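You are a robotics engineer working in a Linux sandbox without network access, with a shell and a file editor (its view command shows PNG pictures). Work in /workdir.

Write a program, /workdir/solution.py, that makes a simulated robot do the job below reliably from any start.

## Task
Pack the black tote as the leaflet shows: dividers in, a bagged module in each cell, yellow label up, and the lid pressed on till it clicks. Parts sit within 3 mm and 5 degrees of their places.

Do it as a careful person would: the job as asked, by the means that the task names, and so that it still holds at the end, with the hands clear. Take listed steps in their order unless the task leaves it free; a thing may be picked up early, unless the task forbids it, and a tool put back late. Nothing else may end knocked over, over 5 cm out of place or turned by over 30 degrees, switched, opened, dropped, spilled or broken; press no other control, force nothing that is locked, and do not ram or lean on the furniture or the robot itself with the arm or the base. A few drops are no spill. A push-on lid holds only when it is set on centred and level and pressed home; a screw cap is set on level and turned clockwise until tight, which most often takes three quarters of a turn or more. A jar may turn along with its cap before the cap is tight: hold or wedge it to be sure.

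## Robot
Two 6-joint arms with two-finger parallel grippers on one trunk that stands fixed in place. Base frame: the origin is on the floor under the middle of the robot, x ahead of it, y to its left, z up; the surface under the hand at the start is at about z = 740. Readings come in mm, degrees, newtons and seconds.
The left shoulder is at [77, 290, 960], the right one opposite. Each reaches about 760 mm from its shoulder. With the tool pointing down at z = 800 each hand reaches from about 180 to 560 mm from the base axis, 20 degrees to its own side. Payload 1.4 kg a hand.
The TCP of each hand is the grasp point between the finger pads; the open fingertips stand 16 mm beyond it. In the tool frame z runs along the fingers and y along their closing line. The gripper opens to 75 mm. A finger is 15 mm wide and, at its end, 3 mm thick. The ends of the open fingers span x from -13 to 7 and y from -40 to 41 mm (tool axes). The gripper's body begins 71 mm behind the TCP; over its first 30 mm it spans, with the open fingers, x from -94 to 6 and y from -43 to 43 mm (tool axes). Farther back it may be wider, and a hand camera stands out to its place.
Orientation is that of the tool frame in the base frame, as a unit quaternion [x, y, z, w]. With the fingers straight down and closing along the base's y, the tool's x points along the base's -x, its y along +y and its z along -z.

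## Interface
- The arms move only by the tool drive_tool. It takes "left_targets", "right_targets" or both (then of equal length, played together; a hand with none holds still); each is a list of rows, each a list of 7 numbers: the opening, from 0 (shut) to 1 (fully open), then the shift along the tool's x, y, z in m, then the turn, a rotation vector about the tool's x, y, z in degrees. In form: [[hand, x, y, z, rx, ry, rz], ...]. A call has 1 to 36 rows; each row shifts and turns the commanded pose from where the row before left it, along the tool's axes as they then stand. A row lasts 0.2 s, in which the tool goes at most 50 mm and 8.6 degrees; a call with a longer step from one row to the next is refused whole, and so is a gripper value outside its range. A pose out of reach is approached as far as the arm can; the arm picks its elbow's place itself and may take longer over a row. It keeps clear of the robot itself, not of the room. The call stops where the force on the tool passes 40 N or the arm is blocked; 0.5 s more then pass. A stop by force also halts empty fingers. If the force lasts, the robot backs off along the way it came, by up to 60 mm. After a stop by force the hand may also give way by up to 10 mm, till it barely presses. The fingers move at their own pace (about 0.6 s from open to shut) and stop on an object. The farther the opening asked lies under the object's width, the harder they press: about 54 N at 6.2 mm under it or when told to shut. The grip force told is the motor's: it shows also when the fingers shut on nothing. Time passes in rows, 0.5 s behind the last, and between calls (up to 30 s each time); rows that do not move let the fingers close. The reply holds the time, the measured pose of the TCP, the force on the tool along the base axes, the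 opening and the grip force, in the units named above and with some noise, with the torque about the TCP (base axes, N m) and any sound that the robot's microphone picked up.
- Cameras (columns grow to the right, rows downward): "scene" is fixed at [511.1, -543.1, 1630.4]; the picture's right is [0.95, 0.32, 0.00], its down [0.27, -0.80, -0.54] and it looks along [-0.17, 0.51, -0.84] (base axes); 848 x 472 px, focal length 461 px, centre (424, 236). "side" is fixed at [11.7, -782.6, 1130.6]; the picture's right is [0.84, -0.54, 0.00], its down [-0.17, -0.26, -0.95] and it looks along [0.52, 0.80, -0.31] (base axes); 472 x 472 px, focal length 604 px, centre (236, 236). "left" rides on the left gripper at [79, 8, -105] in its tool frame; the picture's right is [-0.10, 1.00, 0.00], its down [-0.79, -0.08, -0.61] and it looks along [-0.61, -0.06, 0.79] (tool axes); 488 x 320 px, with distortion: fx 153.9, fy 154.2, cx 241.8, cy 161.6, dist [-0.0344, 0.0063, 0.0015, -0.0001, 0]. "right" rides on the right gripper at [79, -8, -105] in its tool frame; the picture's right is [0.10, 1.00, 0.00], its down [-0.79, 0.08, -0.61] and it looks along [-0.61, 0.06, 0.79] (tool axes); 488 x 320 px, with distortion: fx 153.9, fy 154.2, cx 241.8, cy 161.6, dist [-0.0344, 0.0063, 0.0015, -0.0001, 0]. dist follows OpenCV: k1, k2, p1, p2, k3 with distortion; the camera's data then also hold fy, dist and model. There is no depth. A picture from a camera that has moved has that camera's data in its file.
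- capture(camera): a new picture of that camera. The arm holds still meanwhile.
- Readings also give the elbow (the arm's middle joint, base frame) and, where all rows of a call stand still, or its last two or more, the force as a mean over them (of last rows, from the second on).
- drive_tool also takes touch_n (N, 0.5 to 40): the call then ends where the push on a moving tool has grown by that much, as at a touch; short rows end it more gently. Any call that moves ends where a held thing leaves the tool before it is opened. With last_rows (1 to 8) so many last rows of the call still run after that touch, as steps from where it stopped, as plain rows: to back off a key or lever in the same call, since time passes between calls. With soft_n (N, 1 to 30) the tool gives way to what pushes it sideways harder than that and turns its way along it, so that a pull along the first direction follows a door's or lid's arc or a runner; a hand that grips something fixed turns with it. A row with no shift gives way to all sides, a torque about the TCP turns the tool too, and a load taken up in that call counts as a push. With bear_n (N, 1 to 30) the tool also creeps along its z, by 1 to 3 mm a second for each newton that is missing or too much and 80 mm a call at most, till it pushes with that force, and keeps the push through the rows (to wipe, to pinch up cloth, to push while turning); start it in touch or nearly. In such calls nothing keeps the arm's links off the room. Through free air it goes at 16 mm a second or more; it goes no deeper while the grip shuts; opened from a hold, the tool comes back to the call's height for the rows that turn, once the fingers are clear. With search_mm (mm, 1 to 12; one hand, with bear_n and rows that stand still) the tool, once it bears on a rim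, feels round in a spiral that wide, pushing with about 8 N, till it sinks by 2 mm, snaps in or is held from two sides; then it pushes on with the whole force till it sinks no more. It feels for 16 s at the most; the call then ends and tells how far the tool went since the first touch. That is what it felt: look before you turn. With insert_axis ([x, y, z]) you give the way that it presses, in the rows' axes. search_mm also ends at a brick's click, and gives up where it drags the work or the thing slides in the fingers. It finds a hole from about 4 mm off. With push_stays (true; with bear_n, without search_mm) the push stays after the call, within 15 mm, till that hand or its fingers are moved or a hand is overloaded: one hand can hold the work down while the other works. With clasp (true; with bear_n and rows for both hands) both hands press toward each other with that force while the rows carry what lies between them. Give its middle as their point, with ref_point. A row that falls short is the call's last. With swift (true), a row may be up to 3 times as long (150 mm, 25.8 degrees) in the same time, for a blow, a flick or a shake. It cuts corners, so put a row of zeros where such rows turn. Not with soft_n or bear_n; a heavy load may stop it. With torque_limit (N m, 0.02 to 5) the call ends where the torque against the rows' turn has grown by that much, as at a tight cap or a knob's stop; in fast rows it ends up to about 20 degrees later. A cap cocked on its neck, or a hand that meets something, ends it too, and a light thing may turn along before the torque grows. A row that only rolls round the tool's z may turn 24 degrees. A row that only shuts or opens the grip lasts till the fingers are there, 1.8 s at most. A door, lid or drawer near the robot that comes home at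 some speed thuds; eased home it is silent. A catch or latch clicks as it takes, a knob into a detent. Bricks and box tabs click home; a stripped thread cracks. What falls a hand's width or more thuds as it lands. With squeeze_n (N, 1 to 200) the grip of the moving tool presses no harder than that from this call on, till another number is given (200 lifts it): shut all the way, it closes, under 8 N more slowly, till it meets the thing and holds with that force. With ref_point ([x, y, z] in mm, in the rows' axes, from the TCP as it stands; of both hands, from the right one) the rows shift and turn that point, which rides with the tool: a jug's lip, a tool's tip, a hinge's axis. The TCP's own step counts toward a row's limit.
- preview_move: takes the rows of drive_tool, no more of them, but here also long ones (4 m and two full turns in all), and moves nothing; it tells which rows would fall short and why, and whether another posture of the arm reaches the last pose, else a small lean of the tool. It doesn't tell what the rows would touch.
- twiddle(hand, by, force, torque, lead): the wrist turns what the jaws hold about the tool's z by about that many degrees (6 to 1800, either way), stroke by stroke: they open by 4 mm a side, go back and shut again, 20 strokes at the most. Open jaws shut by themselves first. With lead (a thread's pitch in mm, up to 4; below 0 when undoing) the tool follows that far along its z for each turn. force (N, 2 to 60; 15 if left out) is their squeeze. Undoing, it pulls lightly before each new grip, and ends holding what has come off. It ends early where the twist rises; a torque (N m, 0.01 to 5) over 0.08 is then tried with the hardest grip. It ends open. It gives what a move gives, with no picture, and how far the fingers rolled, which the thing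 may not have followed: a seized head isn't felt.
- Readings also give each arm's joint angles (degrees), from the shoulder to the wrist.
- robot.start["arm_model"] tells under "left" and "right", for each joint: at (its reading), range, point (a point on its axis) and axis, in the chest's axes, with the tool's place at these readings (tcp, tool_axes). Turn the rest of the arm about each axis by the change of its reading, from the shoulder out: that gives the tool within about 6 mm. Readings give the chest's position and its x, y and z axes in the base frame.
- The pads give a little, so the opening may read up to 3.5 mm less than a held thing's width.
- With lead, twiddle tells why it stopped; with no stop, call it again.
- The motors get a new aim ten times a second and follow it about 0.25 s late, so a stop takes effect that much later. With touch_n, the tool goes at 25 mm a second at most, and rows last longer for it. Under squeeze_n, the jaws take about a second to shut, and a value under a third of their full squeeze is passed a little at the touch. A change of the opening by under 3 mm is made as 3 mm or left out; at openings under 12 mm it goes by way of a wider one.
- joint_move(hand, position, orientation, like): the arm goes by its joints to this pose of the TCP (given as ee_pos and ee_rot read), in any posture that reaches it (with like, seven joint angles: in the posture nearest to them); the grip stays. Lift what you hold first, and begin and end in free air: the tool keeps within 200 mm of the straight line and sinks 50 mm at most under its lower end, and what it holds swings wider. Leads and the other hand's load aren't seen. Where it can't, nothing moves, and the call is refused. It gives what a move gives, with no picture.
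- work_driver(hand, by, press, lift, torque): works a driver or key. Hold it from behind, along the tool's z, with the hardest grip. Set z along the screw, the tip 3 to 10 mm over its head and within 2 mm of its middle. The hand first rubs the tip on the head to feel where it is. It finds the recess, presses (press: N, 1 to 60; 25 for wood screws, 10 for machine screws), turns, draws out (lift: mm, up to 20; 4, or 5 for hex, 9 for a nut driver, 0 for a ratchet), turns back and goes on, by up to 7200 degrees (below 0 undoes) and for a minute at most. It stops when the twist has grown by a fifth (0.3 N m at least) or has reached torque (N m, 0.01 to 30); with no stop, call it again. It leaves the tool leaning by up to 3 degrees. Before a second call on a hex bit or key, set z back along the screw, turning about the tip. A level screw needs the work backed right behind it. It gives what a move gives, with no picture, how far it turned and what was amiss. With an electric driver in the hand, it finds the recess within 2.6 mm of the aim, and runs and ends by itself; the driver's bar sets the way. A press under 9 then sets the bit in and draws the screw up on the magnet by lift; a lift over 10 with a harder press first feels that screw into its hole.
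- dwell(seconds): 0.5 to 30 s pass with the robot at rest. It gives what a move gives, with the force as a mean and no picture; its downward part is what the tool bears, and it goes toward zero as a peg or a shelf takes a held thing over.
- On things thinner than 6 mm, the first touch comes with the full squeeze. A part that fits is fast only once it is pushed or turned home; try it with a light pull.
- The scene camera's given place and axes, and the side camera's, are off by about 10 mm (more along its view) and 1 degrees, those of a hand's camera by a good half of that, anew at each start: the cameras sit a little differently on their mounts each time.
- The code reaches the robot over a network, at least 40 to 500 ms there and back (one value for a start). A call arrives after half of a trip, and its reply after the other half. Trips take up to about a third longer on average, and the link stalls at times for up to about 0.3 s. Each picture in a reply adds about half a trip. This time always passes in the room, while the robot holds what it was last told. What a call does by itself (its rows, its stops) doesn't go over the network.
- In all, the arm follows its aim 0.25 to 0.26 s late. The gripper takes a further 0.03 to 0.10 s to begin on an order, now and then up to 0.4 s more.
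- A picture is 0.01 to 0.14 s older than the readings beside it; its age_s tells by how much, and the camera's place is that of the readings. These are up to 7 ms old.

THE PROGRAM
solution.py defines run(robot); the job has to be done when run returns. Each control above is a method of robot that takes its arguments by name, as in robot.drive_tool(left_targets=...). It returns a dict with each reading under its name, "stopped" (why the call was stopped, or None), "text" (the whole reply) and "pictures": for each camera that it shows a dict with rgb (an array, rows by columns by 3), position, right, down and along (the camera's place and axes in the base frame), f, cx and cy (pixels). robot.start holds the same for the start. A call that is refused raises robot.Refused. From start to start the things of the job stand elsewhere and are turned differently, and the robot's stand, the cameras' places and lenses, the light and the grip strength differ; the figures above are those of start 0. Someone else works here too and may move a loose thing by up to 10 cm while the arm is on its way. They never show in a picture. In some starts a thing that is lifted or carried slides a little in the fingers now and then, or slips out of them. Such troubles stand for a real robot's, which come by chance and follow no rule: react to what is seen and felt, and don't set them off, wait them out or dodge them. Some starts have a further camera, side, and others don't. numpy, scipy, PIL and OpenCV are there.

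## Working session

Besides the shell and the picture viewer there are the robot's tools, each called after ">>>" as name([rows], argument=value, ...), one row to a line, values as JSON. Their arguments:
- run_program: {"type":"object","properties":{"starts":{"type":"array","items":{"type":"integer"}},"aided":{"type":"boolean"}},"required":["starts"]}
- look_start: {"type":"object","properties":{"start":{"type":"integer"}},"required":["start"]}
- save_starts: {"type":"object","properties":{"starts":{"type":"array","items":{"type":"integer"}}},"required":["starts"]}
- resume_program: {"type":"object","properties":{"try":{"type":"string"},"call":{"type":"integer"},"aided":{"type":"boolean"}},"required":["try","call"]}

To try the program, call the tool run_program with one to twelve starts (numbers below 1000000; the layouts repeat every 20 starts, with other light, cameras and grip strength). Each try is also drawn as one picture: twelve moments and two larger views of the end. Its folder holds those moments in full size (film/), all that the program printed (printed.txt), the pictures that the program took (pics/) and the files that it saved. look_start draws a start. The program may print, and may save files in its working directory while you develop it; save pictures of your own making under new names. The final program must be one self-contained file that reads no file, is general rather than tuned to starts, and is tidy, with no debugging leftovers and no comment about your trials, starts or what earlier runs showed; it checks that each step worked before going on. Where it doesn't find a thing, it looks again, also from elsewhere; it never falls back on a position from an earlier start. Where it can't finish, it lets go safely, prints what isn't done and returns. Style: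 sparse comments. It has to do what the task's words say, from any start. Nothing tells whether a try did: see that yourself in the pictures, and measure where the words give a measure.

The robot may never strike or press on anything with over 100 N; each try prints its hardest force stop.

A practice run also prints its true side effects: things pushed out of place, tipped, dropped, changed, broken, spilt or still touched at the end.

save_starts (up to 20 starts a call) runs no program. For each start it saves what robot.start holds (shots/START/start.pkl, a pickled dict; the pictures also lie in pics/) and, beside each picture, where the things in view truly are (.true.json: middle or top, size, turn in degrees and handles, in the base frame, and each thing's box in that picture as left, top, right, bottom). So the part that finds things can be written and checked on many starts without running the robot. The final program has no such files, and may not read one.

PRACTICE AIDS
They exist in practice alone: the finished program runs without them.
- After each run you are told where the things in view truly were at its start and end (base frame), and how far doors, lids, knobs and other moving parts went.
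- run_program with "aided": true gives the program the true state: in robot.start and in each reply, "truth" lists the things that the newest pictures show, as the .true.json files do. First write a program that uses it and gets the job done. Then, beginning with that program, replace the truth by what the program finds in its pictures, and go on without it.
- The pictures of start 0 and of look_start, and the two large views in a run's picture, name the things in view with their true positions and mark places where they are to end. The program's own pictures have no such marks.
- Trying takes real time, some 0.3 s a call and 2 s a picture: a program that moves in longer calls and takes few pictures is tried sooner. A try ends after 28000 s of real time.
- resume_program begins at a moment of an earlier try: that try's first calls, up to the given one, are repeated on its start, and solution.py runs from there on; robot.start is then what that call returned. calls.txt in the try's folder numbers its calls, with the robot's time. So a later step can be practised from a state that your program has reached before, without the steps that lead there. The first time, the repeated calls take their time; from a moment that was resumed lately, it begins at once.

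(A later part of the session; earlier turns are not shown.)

```bash
cd /workdir && cat src/f_arm.py src/g_scene.py
```

```text
# ---------------------------------------------------------------- arms

class Offsets:
    """What the joints truly have beyond their readings."""

    def __init__(self):
        self.place = np.zeros(6)

    def nudge(self, step):
        self.place = self.place + step


class Arm:
    """Moves a tool to true poses, by way of what has been learnt of its readings' errors."""

    SAG = np.array([1.6, 1.6, 1.6, 0.4, 0.4, 0.4])
    PLAY = np.array([0.4, 0.4, 0.3, 0.08, 0.08, 0.08])

    def __init__(self, robot, hand, belief):
        self.robot, self.hand, self.side, self.belief = robot, hand, SIDE[hand], belief
        self.offsets, self.sag, self.camera = Offsets(), Thing(), Thing(parent=self)
        self.fingers = Thing('fingers', parent=self)
        self.nominal = shift(60, 300 * self.side, 960)
        self.shoulder, self.slack = Thing(place=self.nominal), np.zeros(6)
        self.opening, self.held, self.width, self.other, self.clicked = 1.0, None, 0, None, False
        belief.add(self.shoulder, [7, 5, 6, 0.5, 1.4, 0.5])
        belief.add(self.offsets, [1.0, 1.5, 1.0, 2.3, 1.6, 2.6])
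        belief.add(self.sag, self.SAG)
        belief.add(self.camera, [4, 4, 6, 0.5, 0.5, 0.5])
        self.q = self.angles(robot.start)
        self.note(robot.start)
        self.aimed = self.read
        self.mount = self.camera.place = inv(self.read) @ camera_pose(robot.start['pictures'][hand])
        self.gains = white_balance(robot.start['pictures'][hand])

    def angles(self, reply):
        return np.delete(reply[self.hand + '_joint angles'], 2)

    def note(self, reply):
        self.reply = reply
        self.read = pose(reply[self.hand + '_ee_pos'], Rotation.from_quat(reply[self.hand + '_ee_rot']).as_matrix())
        self.gap = reply[self.hand + '_finger_gap']
        self.force = np.array(reply[self.hand + '_force'])
        travel = np.linalg.norm(self.angles(reply) - self.q)
        self.slack[0] = np.clip(self.slack[0] - (self.angles(reply) - self.q)[0], -0.11, 0.11)
        self.q = self.angles(reply)
        if travel > 0.15:
            kept = np.exp(-travel / 120)
            self.sag.place = pose(*(kept * twist(self.sag.place)).reshape(2, 3))
            self.belief.fade(self.sag, kept, np.hypot(self.SAG * np.sqrt(1 - kept ** 2), self.PLAY))
        self.bare, self.solved = inv(forward(self.side, self.q)[0]), None
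        self.fingers.solids = finger_pair(self.gap)

    @property
    def T(self):
        if self.solved is not self.offsets.place:
            self.solved = self.offsets.place
            self.chain, self.jacobian = forward(self.side, self.q + self.solved + self.slack)
        return self.shoulder.place @ inv(self.nominal) @ self.read @ self.bare @ self.chain @ self.sag.place

    def joints_for(self, T):
        T = self.nominal @ inv(self.shoulder.place) @ T @ inv(self.sag.place)
        return inverse(self.side, T) - self.offsets.place - self.slack

    def margin(self, T):
        return leeway_of(self.joints_for(T))

    def lowest(self, T):
        """The height of the lowest corner of the hand and of what it holds."""
        points = [solid.points for solid in self.fingers.solids + CAMERA + PALM]
        if self.held:
            points.append(apply(self.held.place, self.held.solids[0].points))
        return apply(T, np.vstack(points))[:, 2].min()

    def reading_for(self, T):
        return self.read @ self.bare @ forward(self.side, self.joints_for(T))[0]

    def drive(self, poses, gain=(0.4, 0.4, 0.2), **options):
        """Plays these readings as rows. Tells why the arm stopped early, if it did.

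        Friction leaves the arm a little off its aim; the gain is the share of that which the next move makes up for.
        """
        steps = [twist(inv(a) @ b) for a, b in zip([self.aimed, *poses], poses)]
        rows = [[float(v) for v in (self.opening, *step[:3] / 1000, *step[3:])] for step in steps]
        elbow = self.q[2]
        for first in range(0, len(rows), 36):
            reply = self.robot.drive_tool(**{self.hand + '_targets': rows[first:first + 36]}, **options)
            self.note(reply)
            self.clicked |= bool(re.search('heard:.*(snap|click)', reply['text']))
            stop = reply['stopped'] or 'out of reach' in reply['text']
            if stop:
                break
        # to and from a stretched arm, the hand takes longer to get where it is read
        if min(elbow, self.q[2]) < 50 and abs(elbow - self.q[2]) > 5:
            self.rest(1)
        end = self.read if stop else poses[-1]
        self.aimed = shift(*gain * (self.read - end)[:3, 3]) @ end @ turn(*gain[0] * twist(inv(end) @ self.read)[3:])
        return stop

    @property
    def behind(self):
        """How far the hand is kept above its aim."""
        return self.read[2, 3] - self.aimed[2, 3]

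    def drawn_in(self, reading, margin):
        """A reading, moved toward the shoulder as far as it takes to keep the joints from their limits."""
        heading = np.radians(-self.side * inverse(self.side, reading)[0])
        options = np.repeat(reading[None], 200, 0)
        options[:, :2, 3] -= np.arange(200)[:, None] * [np.cos(heading), np.sin(heading)]
        return options[np.minimum(leeway_of(inverse(self.side, options)), margin).argmax()]

    def path(self, goals, step):
        """Straight lines for the grasp point, as far as the joints allow; nothing dips while the wrist turns."""
        poses = [self.aimed]
        for goal in goals:
            start, end = poses[-1], self.drawn_in(self.reading_for(goal), -1)
            q0, q1 = inverse(self.side, start), inverse(self.side, end)
            a, b = forward(self.side, q0)[0], forward(self.side, q1)[0]
            floor, margin = min(self.lowest(start), self.lowest(end)), min(leeway_of(q0), leeway_of(q1), 10) - 1
            count = 1
            for _ in range(12):
                line = []
                for s in np.arange(1, count + 1) / count:
                    slip = (1 - s) * twist(inv(a) @ start)[3:] + s * twist(inv(b) @ end)[3:]
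                    T = forward(self.side, q0 + s * (q1 - q0))[0] @ turn(*slip)
                    T[:3, 3] = (1 - s) * start[:3, 3] + s * end[:3, 3]
                    line.append(self.drawn_in(shift(z=max(0, floor - self.lowest(T))) @ T, margin))
                moves = np.array([twist(inv(u) @ v) for u, v in zip([start, *line], line)])
                excess = (np.linalg.norm(moves.reshape(-1, 2, 3), axis=2) / [step, min(8, step / 3)]).max()
                if excess <= 1:
                    break
                count = min(int(count * excess) + 1, 150)
            poses += line
        return poses[1:]

    def go(self, *goals, step=40, rest=0, **options):
        poses = self.path(goals, step)
        return self.drive(poses + poses[-1:] * max(rest, len(poses) > 4), **options)

    def settle(self, goal, within=0.7, tries=5):
        """Takes out what friction has left of the way to a pose."""
        for _ in range(tries):
            miss = twist(inv(self.T) @ goal)
            if np.linalg.norm(miss * [1, 1, 0.6, 1.5, 1.5, 1.5]) < within or self.go(goal, step=20, gain=(0.6, 0.6, 0.6)):
                break

    def grip(self, gap, **options):
        self.opening = gap / 75
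        self.drive([self.aimed] * 2, gain=(0, 0, 0), **options)

    @property
    def grip_now(self):
        return Grip(inv(self.held.place), self.width)

    def holds(self, width):
        return abs(self.gap - width + 0.8) < 1.8

    def picture(self):
        return self.masked(View(self.robot.capture(camera=self.hand)['pictures'][self.hand], self.camera))

    def rest(self, seconds=0.5):
        """Lets both arms come to rest, and takes their readings."""
        reply = self.robot.dwell(seconds=seconds)
        self.note(reply)
        self.other.note(reply)

    def masked(self, view):
        view.hidden = {key: np.zeros(view.rgb.shape[:2], np.float32) for key in (False, True)}
        view.hide(PALM, self.T, 3, in_hand=True)
        view.hide(self.fingers.solids, self.T, 2)
        view.hide(self.other.fingers.solids + PALM + CAMERA, self.other.T, 3, in_hand=True)
        if self.held:
            view.hide(self.held.solids, self.held.T, 4)
        return view

    def find_fingers(self, views):
        """Learns from the fingers' outline, before any backgrounds, how the camera sits on the hand."""
        self.camera.place = self.mount
        across, axes = np.arange(-12, 12.1, 2), self.camera.T[:3, :3]
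        shifts = corners(across, across, np.arange(-27, 27.1, 3)) @ axes.T
        best = best_shift([self.masked(view) for view in views], self.fingers, [self.fingers], shifts, 1.5)[1]
        self.camera.place = self.mount @ shift(*-best @ axes)
        self.belief.add(self.camera, [2, 2, 4, 0.5, 0.5, 0.5])
        found = self.belief.fit([(self.masked(view), self.fingers) for view in views], [self.fingers])
        log('fingers', tuple(found[self.fingers]), twist(inv(self.mount) @ self.camera.place))  # dev
        return share(found[self.fingers]) > 0.55


# ---------------------------------------------------------------- what is where

STANDING, LEANING, LOOSE = (1, 1, 0.2, 0.4, 0.1, 0.8), (1, 1, 0.2, 2.5, 0.1, 0.6), (1, 1, 1, 1, 1, 1)


class Part(Thing):
    """A thing to be packed: how deep, where along it and how hard it is gripped, how far it may drop into its seat, and its play there."""

    def __init__(self, name, solids, size, depth, offsets, squeeze, drop, play, **where):
        super().__init__(name, solids, **where)
        self.size, self.play = np.array(size, float), np.array(play, float)
        self.length, self.thickness, self.height = size
        self.depth, self.offsets, self.squeeze, self.drop = depth, offsets, squeeze, drop
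        self.colour, self.middle = solids[0].colour, shift(z=self.height / 2)
        self.slots, self.last_seen = np.zeros((0, 3)), None

    @property
    def centre(self):
        return (self.T @ self.middle)[:3, 3]


class Scene:
    def __init__(self, robot):
        self.belief = Belief()
        self.arms = [Arm(robot, hand, self.belief) for hand in SIDE]
        self.arms[0].other, self.arms[1].other = self.arms[::-1]
        self.nest = Thing('nest', NEST, leeway=np.zeros(6))
        self.tote = Thing('tote', TOTE, self.nest)
        self.lid = Part('lid', LID, (192, 12, 37), 20, (0,), 200, 0, (1, 1, 0.5, 0.5, 0.3, 1))
        self.card_holder, self.bag_holder = Thing('divider holder', CARD_HOLDER), Thing('bag holder', BAG_HOLDER)
        self.short, *self.longs = [
            Part(name, card(length), (length, 3, 52), 18, (0, -28, 28, -45, 45, -62, 62)[:count], 200, 2, (0.8, 0.4, 0.2, 0.5, 0.1, 0.25),
                 parent=self.card_holder, place=shift(0, y - 0.2, 6) @ turn(x=lean), leeway=LEANING)
            for name, length, count, y, lean in [('short divider', 119, 5, -54, 3.7)] + [('long divider', 177, 7, y, -3) for y in (-18, 18, 54)]]
        self.short.slots = corners((-31, 0, 31), (0,), (36, 44))
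        for part in self.longs:
            part.slots = corners((0,), (0,), (6, 12, 18))
        self.modules = [Part('module', MODULE, (78, 21, 58), 12, (0, -13, 13, -25, 25), 40, 21, (1.5, 1.5, 0.2, 0.4, 0.2, 2),
                             parent=self.bag_holder, place=shift(x, y, 5), leeway=STANDING)
                        for x in (-52, 52) for y in (-81, -27, 27, 81)]
        self.all = [self.nest, self.tote, self.lid, self.card_holder, self.short, *self.longs, self.bag_holder, *self.modules]
        self.colours = {self.lid: 'blue', self.nest: 'black', self.card_holder: 'card', self.bag_holder: 'bag'}

    @property
    def known(self):
        return [thing for thing in self.all if thing in self.belief.members]

    @property
    def top(self):
        """The height of the highest thing on the table."""
        standing = [thing for thing in self.known if not isinstance(thing.parent, Arm)]
        return max([RIM] + [apply(thing.T, solid.points)[:, 2].max() for thing in standing for solid in thing.solids[:2]])

    @property
    def surroundings(self):
        """The table, the leaflet behind the tote and the rack beside it."""
        return Thing(solids=SURROUNDINGS, place=shift(*self.nest.T[:3, 3]))

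    def contents(self, base):
        inside = [thing for thing in self.all if thing.parent is base]
        return inside + [thing for holder in inside for thing in self.contents(holder)]

    def put(self, thing, parent, place, sigma):
        thing.parent, thing.place = parent, place
        self.belief.add(thing, sigma)

    def lodge(self, part, parent, place, leeway, doubt=1.0):
        if isinstance(part.parent, Arm):
            part.parent.held = None
        part.leeway, part.last_seen = np.array(leeway, float), None
        self.put(part, parent, place, doubt * part.leeway)

    def take(self, part, arm, grasp, width):
        """The fingers have shut on a part: it lies flat between them, and is free to slide along them."""
        slip = twist(inv(arm.T) @ part.T @ grasp) * [1, 0, 1, 0, 1, 0]
        across = np.abs(grasp[:3, 1]) > 0.7
        self.lodge(part, arm, pose(slip[:3], slip[3:]) @ inv(grasp), np.r_[np.where(across, 0.1, 2), np.where(across, 2, 0.3)])
        arm.held, arm.width = part, width

    def lose(self, part):
        self.lodge(part, None, part.T, LOOSE)
        part.last_seen = part.centre[:2]
        self.belief.drop(part)

    def forget(self, thing):
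        for member in {thing, *self.contents(thing)} & set(self.belief.members):
            self.belief.drop(member)

    def fit(self, views, fitted, others=None):
        fingers = [view.camera.parent.fingers for view in views]
        things = list(dict.fromkeys(fingers + fitted + (self.known if others is None else others)))
        return self.belief.fit([*zip(views, fingers), *itertools.product(views, fitted)], things)

    def correct(self, views):
        for view in views if self.known else ():
            self.belief.align(view, self.known)
        return self.belief.save(), self.fit(views, self.known)

    def read(self, views):
        """Corrects all known things by these pictures, except those that they do not bear out."""
        for thing in self.known:
            self.belief.fade(thing, 1.0, 0.15 * thing.leeway)
        start = self.belief.save()
        prior, found = self.correct(views)
        doubtful = [view for view in views if found[view][1] > 20 and share(found[view]) < 0.6]
        if doubtful:
            first = self.belief.save()
            self.belief.restore(start)
            for view in doubtful:
                self.belief.fade(view.camera.parent.sag, 1.0, 4 * Arm.SAG)
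            wider, again = self.correct(views)
            log('doubt', *[(tuple(found[view]), tuple(again[view])) for view in doubtful])  # dev
            if sum(share(again[view]) - share(found[view]) for view in doubtful) > 0.1:
                prior, found = wider, again
            else:
                self.belief.restore(first)
        for part in [arm.held for arm in self.arms if arm.held]:
            unmoved, slid = self.belief.save(), self.slid(views, part, 14 if share(found[part]) > 0.4 else 36)
            if np.abs(twist(inv(part.place) @ slid)).max() > 1.5:
                before = part.place  # dev
                self.belief.restore(prior)
                self.put(part, part.parent, slid, part.leeway)
                wider, again = self.belief.save(), self.fit(views, self.known)
                met, shown = again[part] - found[part]
                if min(met, 2 * met - shown) > 7 + 0.07 * found[part][1]:
                    log('slid', twist(inv(before) @ part.place), tuple(found[part]), tuple(again[part]))  # dev
                    prior, found = wider, again
                else:
                    self.belief.restore(unmoved)
        sound = [thing for thing in self.known if share(found[thing]) > 0.3]
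        if any(found[thing][0] > 5 for thing in self.known if thing not in sound):
            self.belief.restore(prior)
            found.update(self.fit(views, sound))
        return found

    def slid(self, views, part, span):
        """The place between the fingers that suits a held part best."""
        place, axes, guesses = part.place, part.parent.T[:3, :3], []
        steps = np.arange(-span, span + 0.1, 1 if span < 20 else 1.5)
        for angle in (0, *[sign * size for size in (2, 4, 7, 10, 14, 18, 22, 27, 32, 38, 44, 50) if size < 2 * span for sign in (1, -1)]):
            part.place = turn(y=angle) @ place
            score, best = best_shift(views, part, self.known, corners(steps, (0,), steps) @ axes.T, 1.5)
            guesses.append((score - 0.001 * abs(angle), shift(*best @ axes) @ part.place))
        part.place = place
        return max(guesses, key=lambda guess: guess[0])[1]

    def landed(self, views, part):
        """Finds a part, which may have settled anywhere in its play, near its assumed place in the tote."""
        axes = part.T[:3, :3]
        if part in self.modules:
            shifts, doubt = corners((0,), np.arange(-4, 4.1, 0.5), (0,)), part.play
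        else:
            shifts, doubt = corners((0,), (0,), np.arange(-1, 9)), np.maximum(part.play, (0, 0, 1.5, 0, 0.7, 0))
        self.put(part, self.tote, part.place @ shift(*best_shift(views, part, self.known, shifts @ axes.T, 1.5)[1] @ axes), doubt)
        return self.fit(views, self.known)

    def retrieve(self, views, part, spot, span):
        """Looks for a part that may lie in any way, in kept views from several sides. Tells whether it was found."""
        others, saved, outcomes = self.known, self.belief.save(), []
        for place in stray_poses(views, part, [self.surroundings, *others], spot, span):
            self.put(part, None, place, 3 * part.leeway)
            met, shown = self.belief.fit([(view, part) for view in views], [part, *others])[part]
            slots = sum(np.sum(1 - view.sample(view.maps['card'], view.project(apply(part.T, part.slots)))) for view in views)
            log('lying', part.name, met, shown, slots, part.centre, part.T[2, :3])  # dev
            if met > max(20, 0.5 * shown) and (part is not self.lid or part.T[2, 2] > 0):
                outcomes.append((2 * met - shown + 4 * slots, part.T))
            self.belief.restore(saved)
        if outcomes:
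            self.lodge(part, None, max(outcomes, key=lambda outcome: outcome[0])[1], LOOSE, 2)
        return bool(outcomes)

    def search(self, view, base, yaws=np.arange(0, 360, 7.5)):
        """Looks for a thing, with all that stands in it, anywhere in a picture. Gives its likeliest spot, if any."""
        inside, others = self.contents(base), self.known
        group = Thing('', base.solids + [solid for thing in inside for solid in moved(thing.solids, inv(base.T) @ thing.T)], base)
        colour = self.colours[base]
        points = np.vstack([solid.points for solid in group.solids if solid.colour == colour])
        middle, radius = points.mean(0), np.sqrt(points[:, :2].var(0).sum())
        spots = patches(view, colour, TABLE + middle[2], max(40, 0.75 * radius), others, 2)
        steps, saved, guesses, outcomes = np.arange(-55, 56, 5), self.belief.save(), [], []
        for spot in spots:
            for yaw in yaws:
                base.place = shift(*spot) @ turn(z=yaw) @ shift(*-middle)
                score, best = best_shift([view], group, [group, *others], corners(steps, steps, (0,)), 5)
                guesses.append((score, shift(*best) @ base.place))
            if max(guess[0] for guess in guesses) > 0.5:
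                break
        for _, place in sorted(guesses, key=lambda guess: -guess[0])[:4]:
            self.put(base, None, place, [20, 20, 0, 0, 0, 6])
            found = self.fit([view], [group], others)[group]
            filled = overlap(view, group, [group], colour)[0]
            framed = (np.abs(view.project(apply(base.T, points)) - view.size / 2) < view.size / 2).all(1).mean()
            outcomes.append((filled * found[0] / (found[1] + 15), framed, apply(base.T, middle), self.belief.save()))
            self.belief.restore(saved)
        if not outcomes:
            return None
        score, framed, spot, state = max(outcomes, key=lambda outcome: outcome[0])
        log('search', base.name, score, framed, spot)  # dev
        if score > 0.45 and framed > 0.95:
            self.belief.restore(state)
            if base is self.nest and base.T[1, 0] < 0:
                self.put(base, None, base.place @ turn(z=180), [10, 10, 0, 0, 0, 3])
            for thing in inside:
                self.belief.add(thing, 0.7 * thing.leeway)
        return spot if score > 0.2 else None
```

```bash
cd /workdir && cat src/h_planning.py
```

```text
# ---------------------------------------------------------------- grips and routes

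LEANS = np.array(sorted(np.arange(-40, 40.1, 0.25), key=abs))
TILTS = np.array([turn(x=angle) for angle in LEANS])
FLIPS = (np.eye(4), turn(z=180))
PITCHES = (-40, -30, -20, -10, 0, 10, 20, 28, 35, 43, 50, 58, 66, 74)
RELAY = 16  # the cost of a hand-over; a degree of lean at the seat costs 4


class Grip:
    """The tool's pose in a part's frame, and the width between the fingers."""

    def __init__(self, pose, width, cost=0.0):
        self.pose, self.width, self.cost = pose, width, cost
        self.opening = min(width + 21, 75)


def grips(part):
    """Ways to hold a part: by its faces from any edge or, for when it lies flat, by its edges from a face."""
    length, thickness, height = part.size
    sides = [(np.eye(4), height, part.depth, thickness, part.offsets, PITCHES, 0)]
    if part.colour != 'blue':
        few, depths = (-20, 0, 20, 35, 50), {min(part.depth, thickness - 0.4), 8 if thickness < 8 else 12}
        sides += [(turn(y=180), height, part.depth, thickness, part.offsets, few, 1)]
        sides += [(turn(y=angle), length, part.depth, thickness, (0, -12, 12), few, 1) for angle in (90, -90)]
        sides += [(turn(x=angle), thickness, depth, height, part.offsets, few, 4 - 0.2 * depth) for angle in (90, -90) for depth in depths]
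    for side, extent, depth, width, offsets, pitches, cost in sides:
        for flip, offset, pitch in itertools.product(FLIPS, offsets, pitches):
            tool = turn(y=-pitch) @ DOWN
            tip = apply(tool, [(6.7, 0, 16), (-3.2, 0, 16)])[:, 2].min()
            T = part.middle @ side @ flip @ shift(offset, 0, extent / 2 - depth - tip) @ tool
            yield Grip(T, width, cost + 3 * abs(offset) / length + 0.0015 * (pitch - 10) ** 2)


def leaned(arm, place, grasp, pivot=0.0, margin=1.5):
    """The tool's pose for a part at this place, and the least lean about the part's length that brings it in reach."""
    tilts = TILTS.copy()
    tilts[:, :3, 3] = np.reshape(pivot, (-1, 1)) * ([0, 0, 1] - TILTS[:, :3, 2])
    for count in 1, None:
        poses = place @ tilts[:count] @ grasp
        room = np.minimum(arm.margin(poses), margin)
        if room.max() == margin:
            return poses[room.argmax()], abs(LEANS[room.argmax()])
    return poses[room.argmax()], np.inf


def hand_solids(gap):
    return finger_pair(gap) + CAMERA + PALM


@functools.lru_cache(64)
def hand_points(gap, spacing=3):
    solids = finger_pair(gap) + CAMERA + [box((-94, 6), 50, (-101, -68), '')]
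    return np.vstack([np.linspace(a, b, int(np.linalg.norm(b - a) / spacing) + 2) for solid in solids for a, b in solid.ends])


CORE = np.vstack([np.linspace((-44, 0, -240), (-44, 0, -80), 9), np.linspace((-44, 0, -80), (0, 0, 0), 5), (79, 0, -105)])


def clearance(points, things):
    gaps = [100]
    for thing in things:
        local = apply(inv(thing.T), points)
        gaps += [solid.distance(local).min() for solid in thing.solids if solid.opaque]
    return min(gaps)


def room(scene, T, gap, but=None):
    """How far a hand at this pose is from all that stands."""
    standing = [thing for thing in scene.known if thing is not but and not isinstance(thing.parent, Arm)]
    return clearance(apply(T, hand_points(gap)), [scene.surroundings, *standing])


def meeting(giver, given, taken):
    """A pose of a part in the air at which two hands can hold it with these grips, each from its own side."""
    for one, other in (given, taken), (taken, given):
        points = apply(other.pose, hand_points(other.opening, 8))
        if clearance(points, [Thing(solids=hand_solids(one.opening), place=one.pose)]) < 8:
            return None
    score = np.zeros(len(MEETINGS))
    for arm, grip in (giver, given), (giver.other, taken):
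        poses = MEETINGS @ grip.pose
        outward = (poses @ [0, 0, -200, 1])[:, 1] * arm.side
        score += np.minimum(arm.margin(poses) - 20, 0) + 0.3 * np.minimum(outward - 120, 0) + 3 * np.minimum(-poses[:, 2, 2] - 0.5, 0)
    return MEETINGS[score.argmax()] if score.max() > -15 else None


MEETINGS = np.array([shift(x, 0, 930) @ pose(rot=rot) for x in (290, 360) for rot in Rotation.random(3000, random_state=0).as_matrix()])


class Planner:
    """Finds the hands and grips that take one of some like parts to a seat with the least lean, touching nothing."""

    def __init__(self, scene, parts, seat, watcher):
        self.scene, self.parts, self.watcher, self.goal = scene, parts, watcher, scene.tote.T @ seat
        self.holder = next((arm for arm in scene.arms if arm.held), None)
        self.grips = list(grips(parts[0]))
        self.pickable, self.placeable, self.meeting = map(functools.cache, (self.pickable, self.placeable, meeting))

    def starts(self):
        """Cost, hand and grip, and part, for all that are in reach."""
        if self.holder:
            yield 0, (self.holder, self.holder.grip_now), self.holder.held
            return
        for arm, grip, part in itertools.product(self.scene.arms, self.grips, self.parts):
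            upward = (part.T @ grip.pose)[2]
            if upward[2] < -0.25 and abs(upward[1]) < 0.75:
                T, lean = leaned(arm, shift(z=10) @ part.T, grip.pose, part.height / 2, 3)
                cost = grip.cost + lean * (6 if part.thickness < 8 < 9 * part.T[2, 2] else 1) + 0.3 * (arm is self.watcher)
                cost += 0.5 * (T[1, 3] * arm.side < 0) + 0.2 * (T[1, 0] * arm.side < 0) + 0.001 * np.hypot(*(T - self.goal)[:2, 3])
                if cost < 60:
                    yield cost, (arm, grip), part

    def ends(self, holds):
        """Cost, hand and grip, and half turns of the part, for all that reach the seat."""
        part, entry = self.parts[0], raised(self.goal, max(RIB_TOP, self.goal[2, 3]))
        for (arm, grip), k in itertools.product(holds, range(2)):
            if grip.pose[2, 3] > part.height - 22 and grip.width == part.thickness:
                T, lean = leaned(arm, entry @ FLIPS[k], grip.pose, 0, 1 if arm is self.holder else 3)
                if lean < 15:
                    yield 4 * lean + 0.15 * max(0, 45 - arm.joints_for(T)[2]), (arm, grip), k

    def pickable(self, hold, part):
        arm, grip = hold
        T, least = leaned(arm, part.T, grip.pose, part.height / 2)[0], 2 if part.thickness > 8 or grip.width < 8 else -2
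        return arm is self.holder or all(room(self.scene, T @ shift(z=-back), grip.opening, part) > least for back in (0, 20))

    def placeable(self, hold, k):
        (arm, grip), part = hold, self.parts[0]
        T = leaned(arm, self.goal @ shift(z=part.drop) @ FLIPS[k], grip.pose, 20)[0]
        return room(self.scene, T, grip.width + 5, part) > (-4 if arm is self.holder else 1)

    def first_sound(self, routes):
        for route in sorted(routes, key=cheapest):
            _, part, holds, k = route
            if (self.pickable(holds[0], part) and self.placeable(holds[-1], k)
                    and all(self.meeting(*given, taken[1]) is not None for given, taken in zip(holds, holds[1:]))):
                return route
        return None

    def route(self):
        """Cost, part, the hands and grips that it passes through, and its half turns at the seat; or None."""
        starts = list(self.starts())
        ends = list(self.ends([*itertools.product(self.scene.arms, self.grips)] + [start[1] for start in starts if self.holder]))
        direct = self.first_sound(
            (first + last + 0.03 * max(0, abs(twist(inv(part.T) @ self.goal @ FLIPS[k])[5]) - 100), part, [start], k)
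            for first, start, part in starts for last, end, k in ends if start == end)
        if direct and direct[0] < RELAY or self.parts[0] is self.scene.lid:
            return direct
        starts, ends = self.shortlist(starts, self.pickable), self.shortlist([(c + hold[1].cost, hold, k) for c, hold, k in ends], self.placeable)
        between = [grip for grip in self.grips if grip.pose[2, 2] > -0.4 and grip.cost < 1.7]
        routes = [direct] if direct else []
        for arm in self.scene.arms:
            routes += [(first + last + RELAY, part, [start, end], k)
                       for first, start, part in starts[arm] for last, end, k in ends[arm.other]]
            routes += [(first + last + 2 * RELAY + grip.cost, part, [start, (arm.other, grip), end], k)
                       for first, start, part in starts[arm][:25] for last, end, k in ends[arm][:25] for grip in between]
        return self.first_sound(routes)

    def shortlist(self, options, sound):
        """For each hand, the cheapest sound option with each grip."""
        kept = {}
        for option in sorted(options, key=cheapest):
            if option[1] not in kept and sound(*option[1:]):
                kept[option[1]] = option
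        return {arm: [option for hold, option in kept.items() if hold[0] is arm] for arm in self.scene.arms}
```

```bash
cd /workdir && cat -n src/i_job.py | sed -n 1,240p
```

```text
     1	
     2	
     3	# ---------------------------------------------------------------- the job
     4	
     5	class Setback(Exception):
     6	    """A step went wrong in a way that another try may mend."""
     7	
     8	
     9	class Trouble(Exception):
    10	    """Something that another try does not mend."""
    11	
    12	
    13	class Packer:
    14	    CLEAR = RIM + 18  # a part's underside over the tote
    15	
    16	    def __init__(self, robot):
    17	        self.scene = Scene(robot)
    18	        self.robot = robot  # dev
    19	        self.arms, self.watcher, self.views = self.scene.arms, None, []
    20	        self.setbacks = 0
    21	
    22	    # moving
    23	
    24	    def mind_grips(self):
    25	        for part in [arm.held for arm in self.arms if arm.held and not arm.holds(arm.width)]:
    26	            self.scene.lose(part)
    27	            raise Setback(f'the {part.name} slipped out')
    28	
    29	    def move(self, arm, *goals, **options):
    30	        stop = arm.go(*goals, **options)
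    31	        self.mind_grips()
    32	        return stop
    33	
    34	    def travel(self, arm, goal, **options):
    35	        """Goes to a pose by way of a height that clears all that is on the table."""
    36	        for _ in range(2):
    37	            over = [shift(z=max(0, self.scene.top + 20 - arm.lowest(T))) @ T for T in (arm.T, goal)]
    38	            if not self.move(arm, *over, goal, **options):
    39	                return
    40	        raise Setback(f'the {arm.hand} arm was stopped on its way')
    41	
    42	    def park(self, arm):
    43	        goal = shift(220, 400 * arm.side, 980) @ DOWN
    44	        if arm is self.watcher:
    45	            self.watcher = None
    46	        if np.linalg.norm(arm.T[:3, 3] - goal[:3, 3]) > 40:
    47	            self.travel(arm, goal)
    48	
    49	    # looking
    50	
    51	    def look(self, *arms):
    52	        arms[0].rest()
    53	        self.mind_grips()
    54	        self.views = [arm.picture() for arm in arms if arm]
    55	        found = self.scene.read(self.views)
    56	        trace(self, found)  # dev
    57	        return found
    58	
    59	    def viewpoints(self, spot, height=360):
    60	        """Hands and poses from which a camera looks down on a spot, the best first."""
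    61	        options = []
    62	        for arm, swing in itertools.product(self.arms, (0, 35, -35)):
    63	            heading = np.degrees(np.arctan2(spot[1] - 300 * arm.side, spot[0] - 60)) + swing
    64	            for pitch in range(-8, 40, 4):
    65	                eye = shift(*spot[:2], TABLE + height) @ turn(z=heading) @ shift(x=(30 - height) * np.tan(np.radians(pitch + 17)))
    66	                goal = eye @ turn(y=-pitch) @ DOWN @ shift(*-arm.mount[:3, 3])
    67	                if arm.margin(goal) > 12 and not arm.held:
    68	                    options.append((pitch + abs(swing) - 0.05 * spot[1] * arm.side, arm, goal))
    69	                    break
    70	        return [option[1:] for option in sorted(options, key=cheapest)]
    71	
    72	    def visit(self, arm, goal):
    73	        self.park(arm.other)
    74	        self.travel(arm, shift(z=max(0, 930 - arm.T[2, 3])) @ arm.T)
    75	        arm.opening, self.watcher = 0.2, None
    76	        self.travel(arm, goal)
    77	        return self.look(arm)
    78	
    79	    def find(self, base, spot):
    80	        """Searches for a thing that stands on the table: about this spot first, then all over."""
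    81	        self.scene.forget(base)
    82	        for k, start in enumerate([spot, spot, (430, 0), (430, 260), (430, -260), (260, 0), (300, 330), (300, -330)]):
    83	            for _ in range(2):
    84	                options = [] if start is None else self.viewpoints(start)
    85	                if options:
    86	                    self.visit(*options[k % 2 % len(options)])
    87	                    start = self.scene.search(self.views[0], base)
    88	                if base in self.scene.known:
    89	                    return
    90	        raise Trouble(f'the {base.name} is not to be seen')
    91	
    92	    def locate(self, part):
    93	        """Searches for a part that has fallen or been moved: about where it was, then all over."""
    94	        scene = self.scene
    95	        for spot, height in (part.last_seen, 260), (part.last_seen, 360), ((430, 0), 360), ((430, 280), 360), ((430, -280), 360):
    96	            views = []
    97	            for offset in (0, -100), (-20, 0), (70, 0), (0, 100):
    98	                for arm, goal in self.viewpoints(np.add(spot, offset), height)[:1]:
    99	                    self.visit(arm, goal)
   100	                    views.append(self.views[0].kept())
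   101	            if len(views) > 1 and scene.retrieve(views, part, spot, height - 120):
   102	                break
   103	        else:
   104	            raise Trouble(f'the {part.name} is lost')
   105	        for (parts, seat), flip in itertools.product(self.steps(), FLIPS):
   106	            off = twist(inv(scene.tote.T @ seat @ flip) @ part.T)
   107	            if part in parts and part is not scene.lid and np.abs(off).max() < 6 and off[2] < 2.5 and not self.taken(seat):
   108	                scene.lodge(part, scene.tote, inv(scene.tote.T) @ part.T, part.play)
   109	
   110	    def survey(self):
   111	        scene = self.scene
   112	        for arm in self.arms:
   113	            views = []
   114	            for x, y, yaw in (260, 200, 0), (230, 300, 35), (300, 230, -25), (220, 330, 10):
   115	                arm.go(shift(x, y * arm.side, 950) @ turn(z=yaw * arm.side) @ turn(y=15) @ DOWN)
   116	                arm.rest()
   117	                views.append(arm.picture())
   118	                if len(views) > 1 and arm.find_fingers(views):
   119	                    break
   120	            else:
   121	                raise Trouble(f'the {arm.hand} camera does not show its fingers')
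   122	        self.find(scene.nest, (480, -20))
   123	        x, y = scene.nest.T[:2, 3]
   124	        for base, spot in (scene.lid, (x - 180, y - 10)), (scene.bag_holder, (x - 50, y - 280)), (scene.card_holder, (x - 30, y + 270)):
   125	            self.find(base, spot)
   126	
   127	    def recover(self):
   128	        """Finds again what has been lost from sight."""
   129	        scene = self.scene
   130	        for thing in scene.all:
   131	            if thing not in scene.known:
   132	                if getattr(thing, 'last_seen', None) is not None:
   133	                    self.locate(thing)
   134	                elif thing.parent is None:
   135	                    self.find(thing, thing.T[:2, 3])
   136	
   137	    def watch(self, arm, spot, busy, bearings=(25, 15, 35, 45)):
   138	        """Stands a hand where its camera sees a spot from the side, clear of the other hand's poses."""
   139	        other, options = np.vstack([apply(T, CORE) for T in busy]), []
   140	        for distance, bearing, pitch in itertools.product(range(250, 391, 20), bearings, (15, 5, 28, -5)):
   141	            eye = shift(*spot[:2], 960) @ turn(z=-bearing * arm.side) @ shift(x=-distance)
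   142	            goal = eye @ turn(z=45 * arm.side) @ turn(y=-pitch) @ DOWN @ shift(*-arm.mount[:3, 3])
   143	            berth = np.linalg.norm(apply(goal, CORE)[:, None] - other, axis=2).min()
   144	            options.append((-min(arm.margin(goal), 6) - 0.3 * min(berth, 150 + 15 * (self.setbacks % 4)), goal))
   145	        arm.opening = 0.2
   146	        self.travel(arm, min(options, key=cheapest)[1])
   147	        self.watcher = arm
   148	
   149	    # fetching
   150	
   151	    def sight(self, arm, part):
   152	        """Makes sure that a part is where it is thought to be."""
   153	        found = self.look(arm)
   154	        log('at part', tuple(found[part]), part.T[:3, 3])  # dev
   155	        if share(found[part]) < 0.4:
   156	            base = part.parent or part
   157	            if base in self.scene.colours and share(found[base]) < 0.4 and self.setbacks % 2 == 0:
   158	                self.scene.forget(base)
   159	            else:
   160	                self.scene.lose(part)
   161	            raise Setback(f'the {part.name} is not where it was')
   162	
   163	    def seize(self, arm, part, grip):
   164	        """Shuts the fingers on a part. Opens them again if they have not met it."""
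   165	        arm.grip(0, squeeze_n=6 if part.thickness < 8 < grip.width else part.squeeze)
   166	        log('gripped', arm.gap, arm.reply[arm.hand + '_finger_force'], arm.force, twist(inv(arm.T) @ part.T @ grip.pose))  # dev
   167	        if not arm.holds(grip.width):
   168	            arm.grip(grip.opening)
   169	            arm.go(arm.T @ shift(z=-40), step=20)
   170	            return False
   171	        return True
   172	
   173	    def pick(self, arm, part, grip, meanwhile):
   174	        def over(back):
   175	            return leaned(arm, shift(*back * outward) @ part.T, grip.pose, grip.pose[2, 3])[0]
   176	
   177	        lodged = part.parent is not None
   178	        outward = part.T[:3, 2] if lodged else -(part.T @ grip.pose)[:3, 2]
   179	        arm.opening = grip.opening / 75
   180	        self.travel(arm, over(50))
   181	        meanwhile()
   182	        for back, step in (part.depth + 8, 15), (0, 8):
   183	            self.sight(arm, part)
   184	            arm.go(over(back), step=step)
   185	        arm.settle(over(0), 1.3)
   186	        if not self.seize(arm, part, grip):
   187	            self.scene.lose(part)
   188	            raise Setback(f'the fingers missed the {part.name}')
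   189	        self.scene.take(part, arm, grip.pose, grip.width)
   190	        out = shift(*20 * (outward if lodged else np.array([0, 0, 1]))) @ part.T
   191	        self.move(arm, *[self.aim(arm, place) for place in (out, shift(z=max(0, self.CLEAR - out[2, 3])) @ out)], step=20)
   192	
   193	    def hand_over(self, giver, grip):
   194	        part, taker = giver.held, giver.other
   195	        self.park(taker)
   196	        self.travel(giver, meeting(giver, giver.grip_now, grip) @ inv(part.place))
   197	        taker.opening = grip.opening / 75
   198	        aside = max((shift(y=y, z=-80) for y in (120, -120)), key=lambda offset: taker.margin(part.T @ grip.pose @ offset))
   199	        for offsets, step in ([aside], 40), ([shift(z=-80), shift(z=-35)], 20), ([np.eye(4)], 8):
   200	            stop = taker.go(*[part.T @ grip.pose @ offset for offset in offsets], step=step)
   201	            found = self.look(giver, taker)
   202	            log('meet', stop, tuple(found[part]), twist(inv(taker.T) @ part.T @ grip.pose))  # dev
   203	            if stop or share(found[part]) < 0.3:
   204	                taker.go(part.T @ grip.pose @ shift(z=-90), step=20)
   205	                raise Setback('the hands did not meet')
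   206	        taker.settle(part.T @ grip.pose, 1.3)
   207	        if not self.seize(taker, part, grip):
   208	            raise Setback(f'the {taker.hand} hand missed the {part.name}')
   209	        opening = giver.grip_now.opening
   210	        self.scene.take(part, taker, grip.pose, grip.width)
   211	        giver.grip(opening)
   212	        giver.go(giver.T @ shift(z=-70), step=20)
   213	        self.park(giver)
   214	
   215	    def aim(self, arm, place, pivot=0):
   216	        return leaned(arm, place, inv(arm.held.place), pivot)[0]
   217	
   218	    def fetch(self, parts, seat):
   219	        """Brings one of these parts over a seat, in view of the other hand. Gives the arm, and the seat turned to suit."""
   220	        scene, watching = self.scene, False
   221	        for _ in range(5):
   222	            parts = [arm.held for arm in self.arms if arm.held] or parts
   223	            loose = [part for part in parts if part.parent is None]
   224	            route = loose and Planner(scene, loose, seat, self.watcher).route() or Planner(scene, parts, seat, self.watcher).route()
   225	            if not route:
   226	                raise Trouble(f'the {parts[0].name} is out of reach')
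   227	            _, part, ((arm, grip), *later), k = route
   228	            log('plan', part.name, route[0], *[(a.hand, g.pose[:3, 3], twist(g.pose @ DOWN)[3:]) for a, g in route[2]])  # dev
   229	            goal = scene.tote.T @ seat @ FLIPS[k]
   230	            busy = [leaned(arm, raised(goal, z), grip.pose)[0] for z in (self.CLEAR, RIB_TOP, goal[2, 3])]
   231	            if not arm.held:
   232	                watching = not later and (part.T - goal)[1, 3] * arm.side > 150
   233	                if not watching or self.watcher is not arm.other:
   234	                    self.park(arm.other)
   235	                if self.watcher is arm:
   236	                    self.park(arm)
   237	                self.pick(arm, part, grip, lambda: watching and self.watch(arm.other, goal[:3, 3], busy))
   238	            elif later:
   239	                self.hand_over(arm, later[0][1])
   240	                watching = False
```

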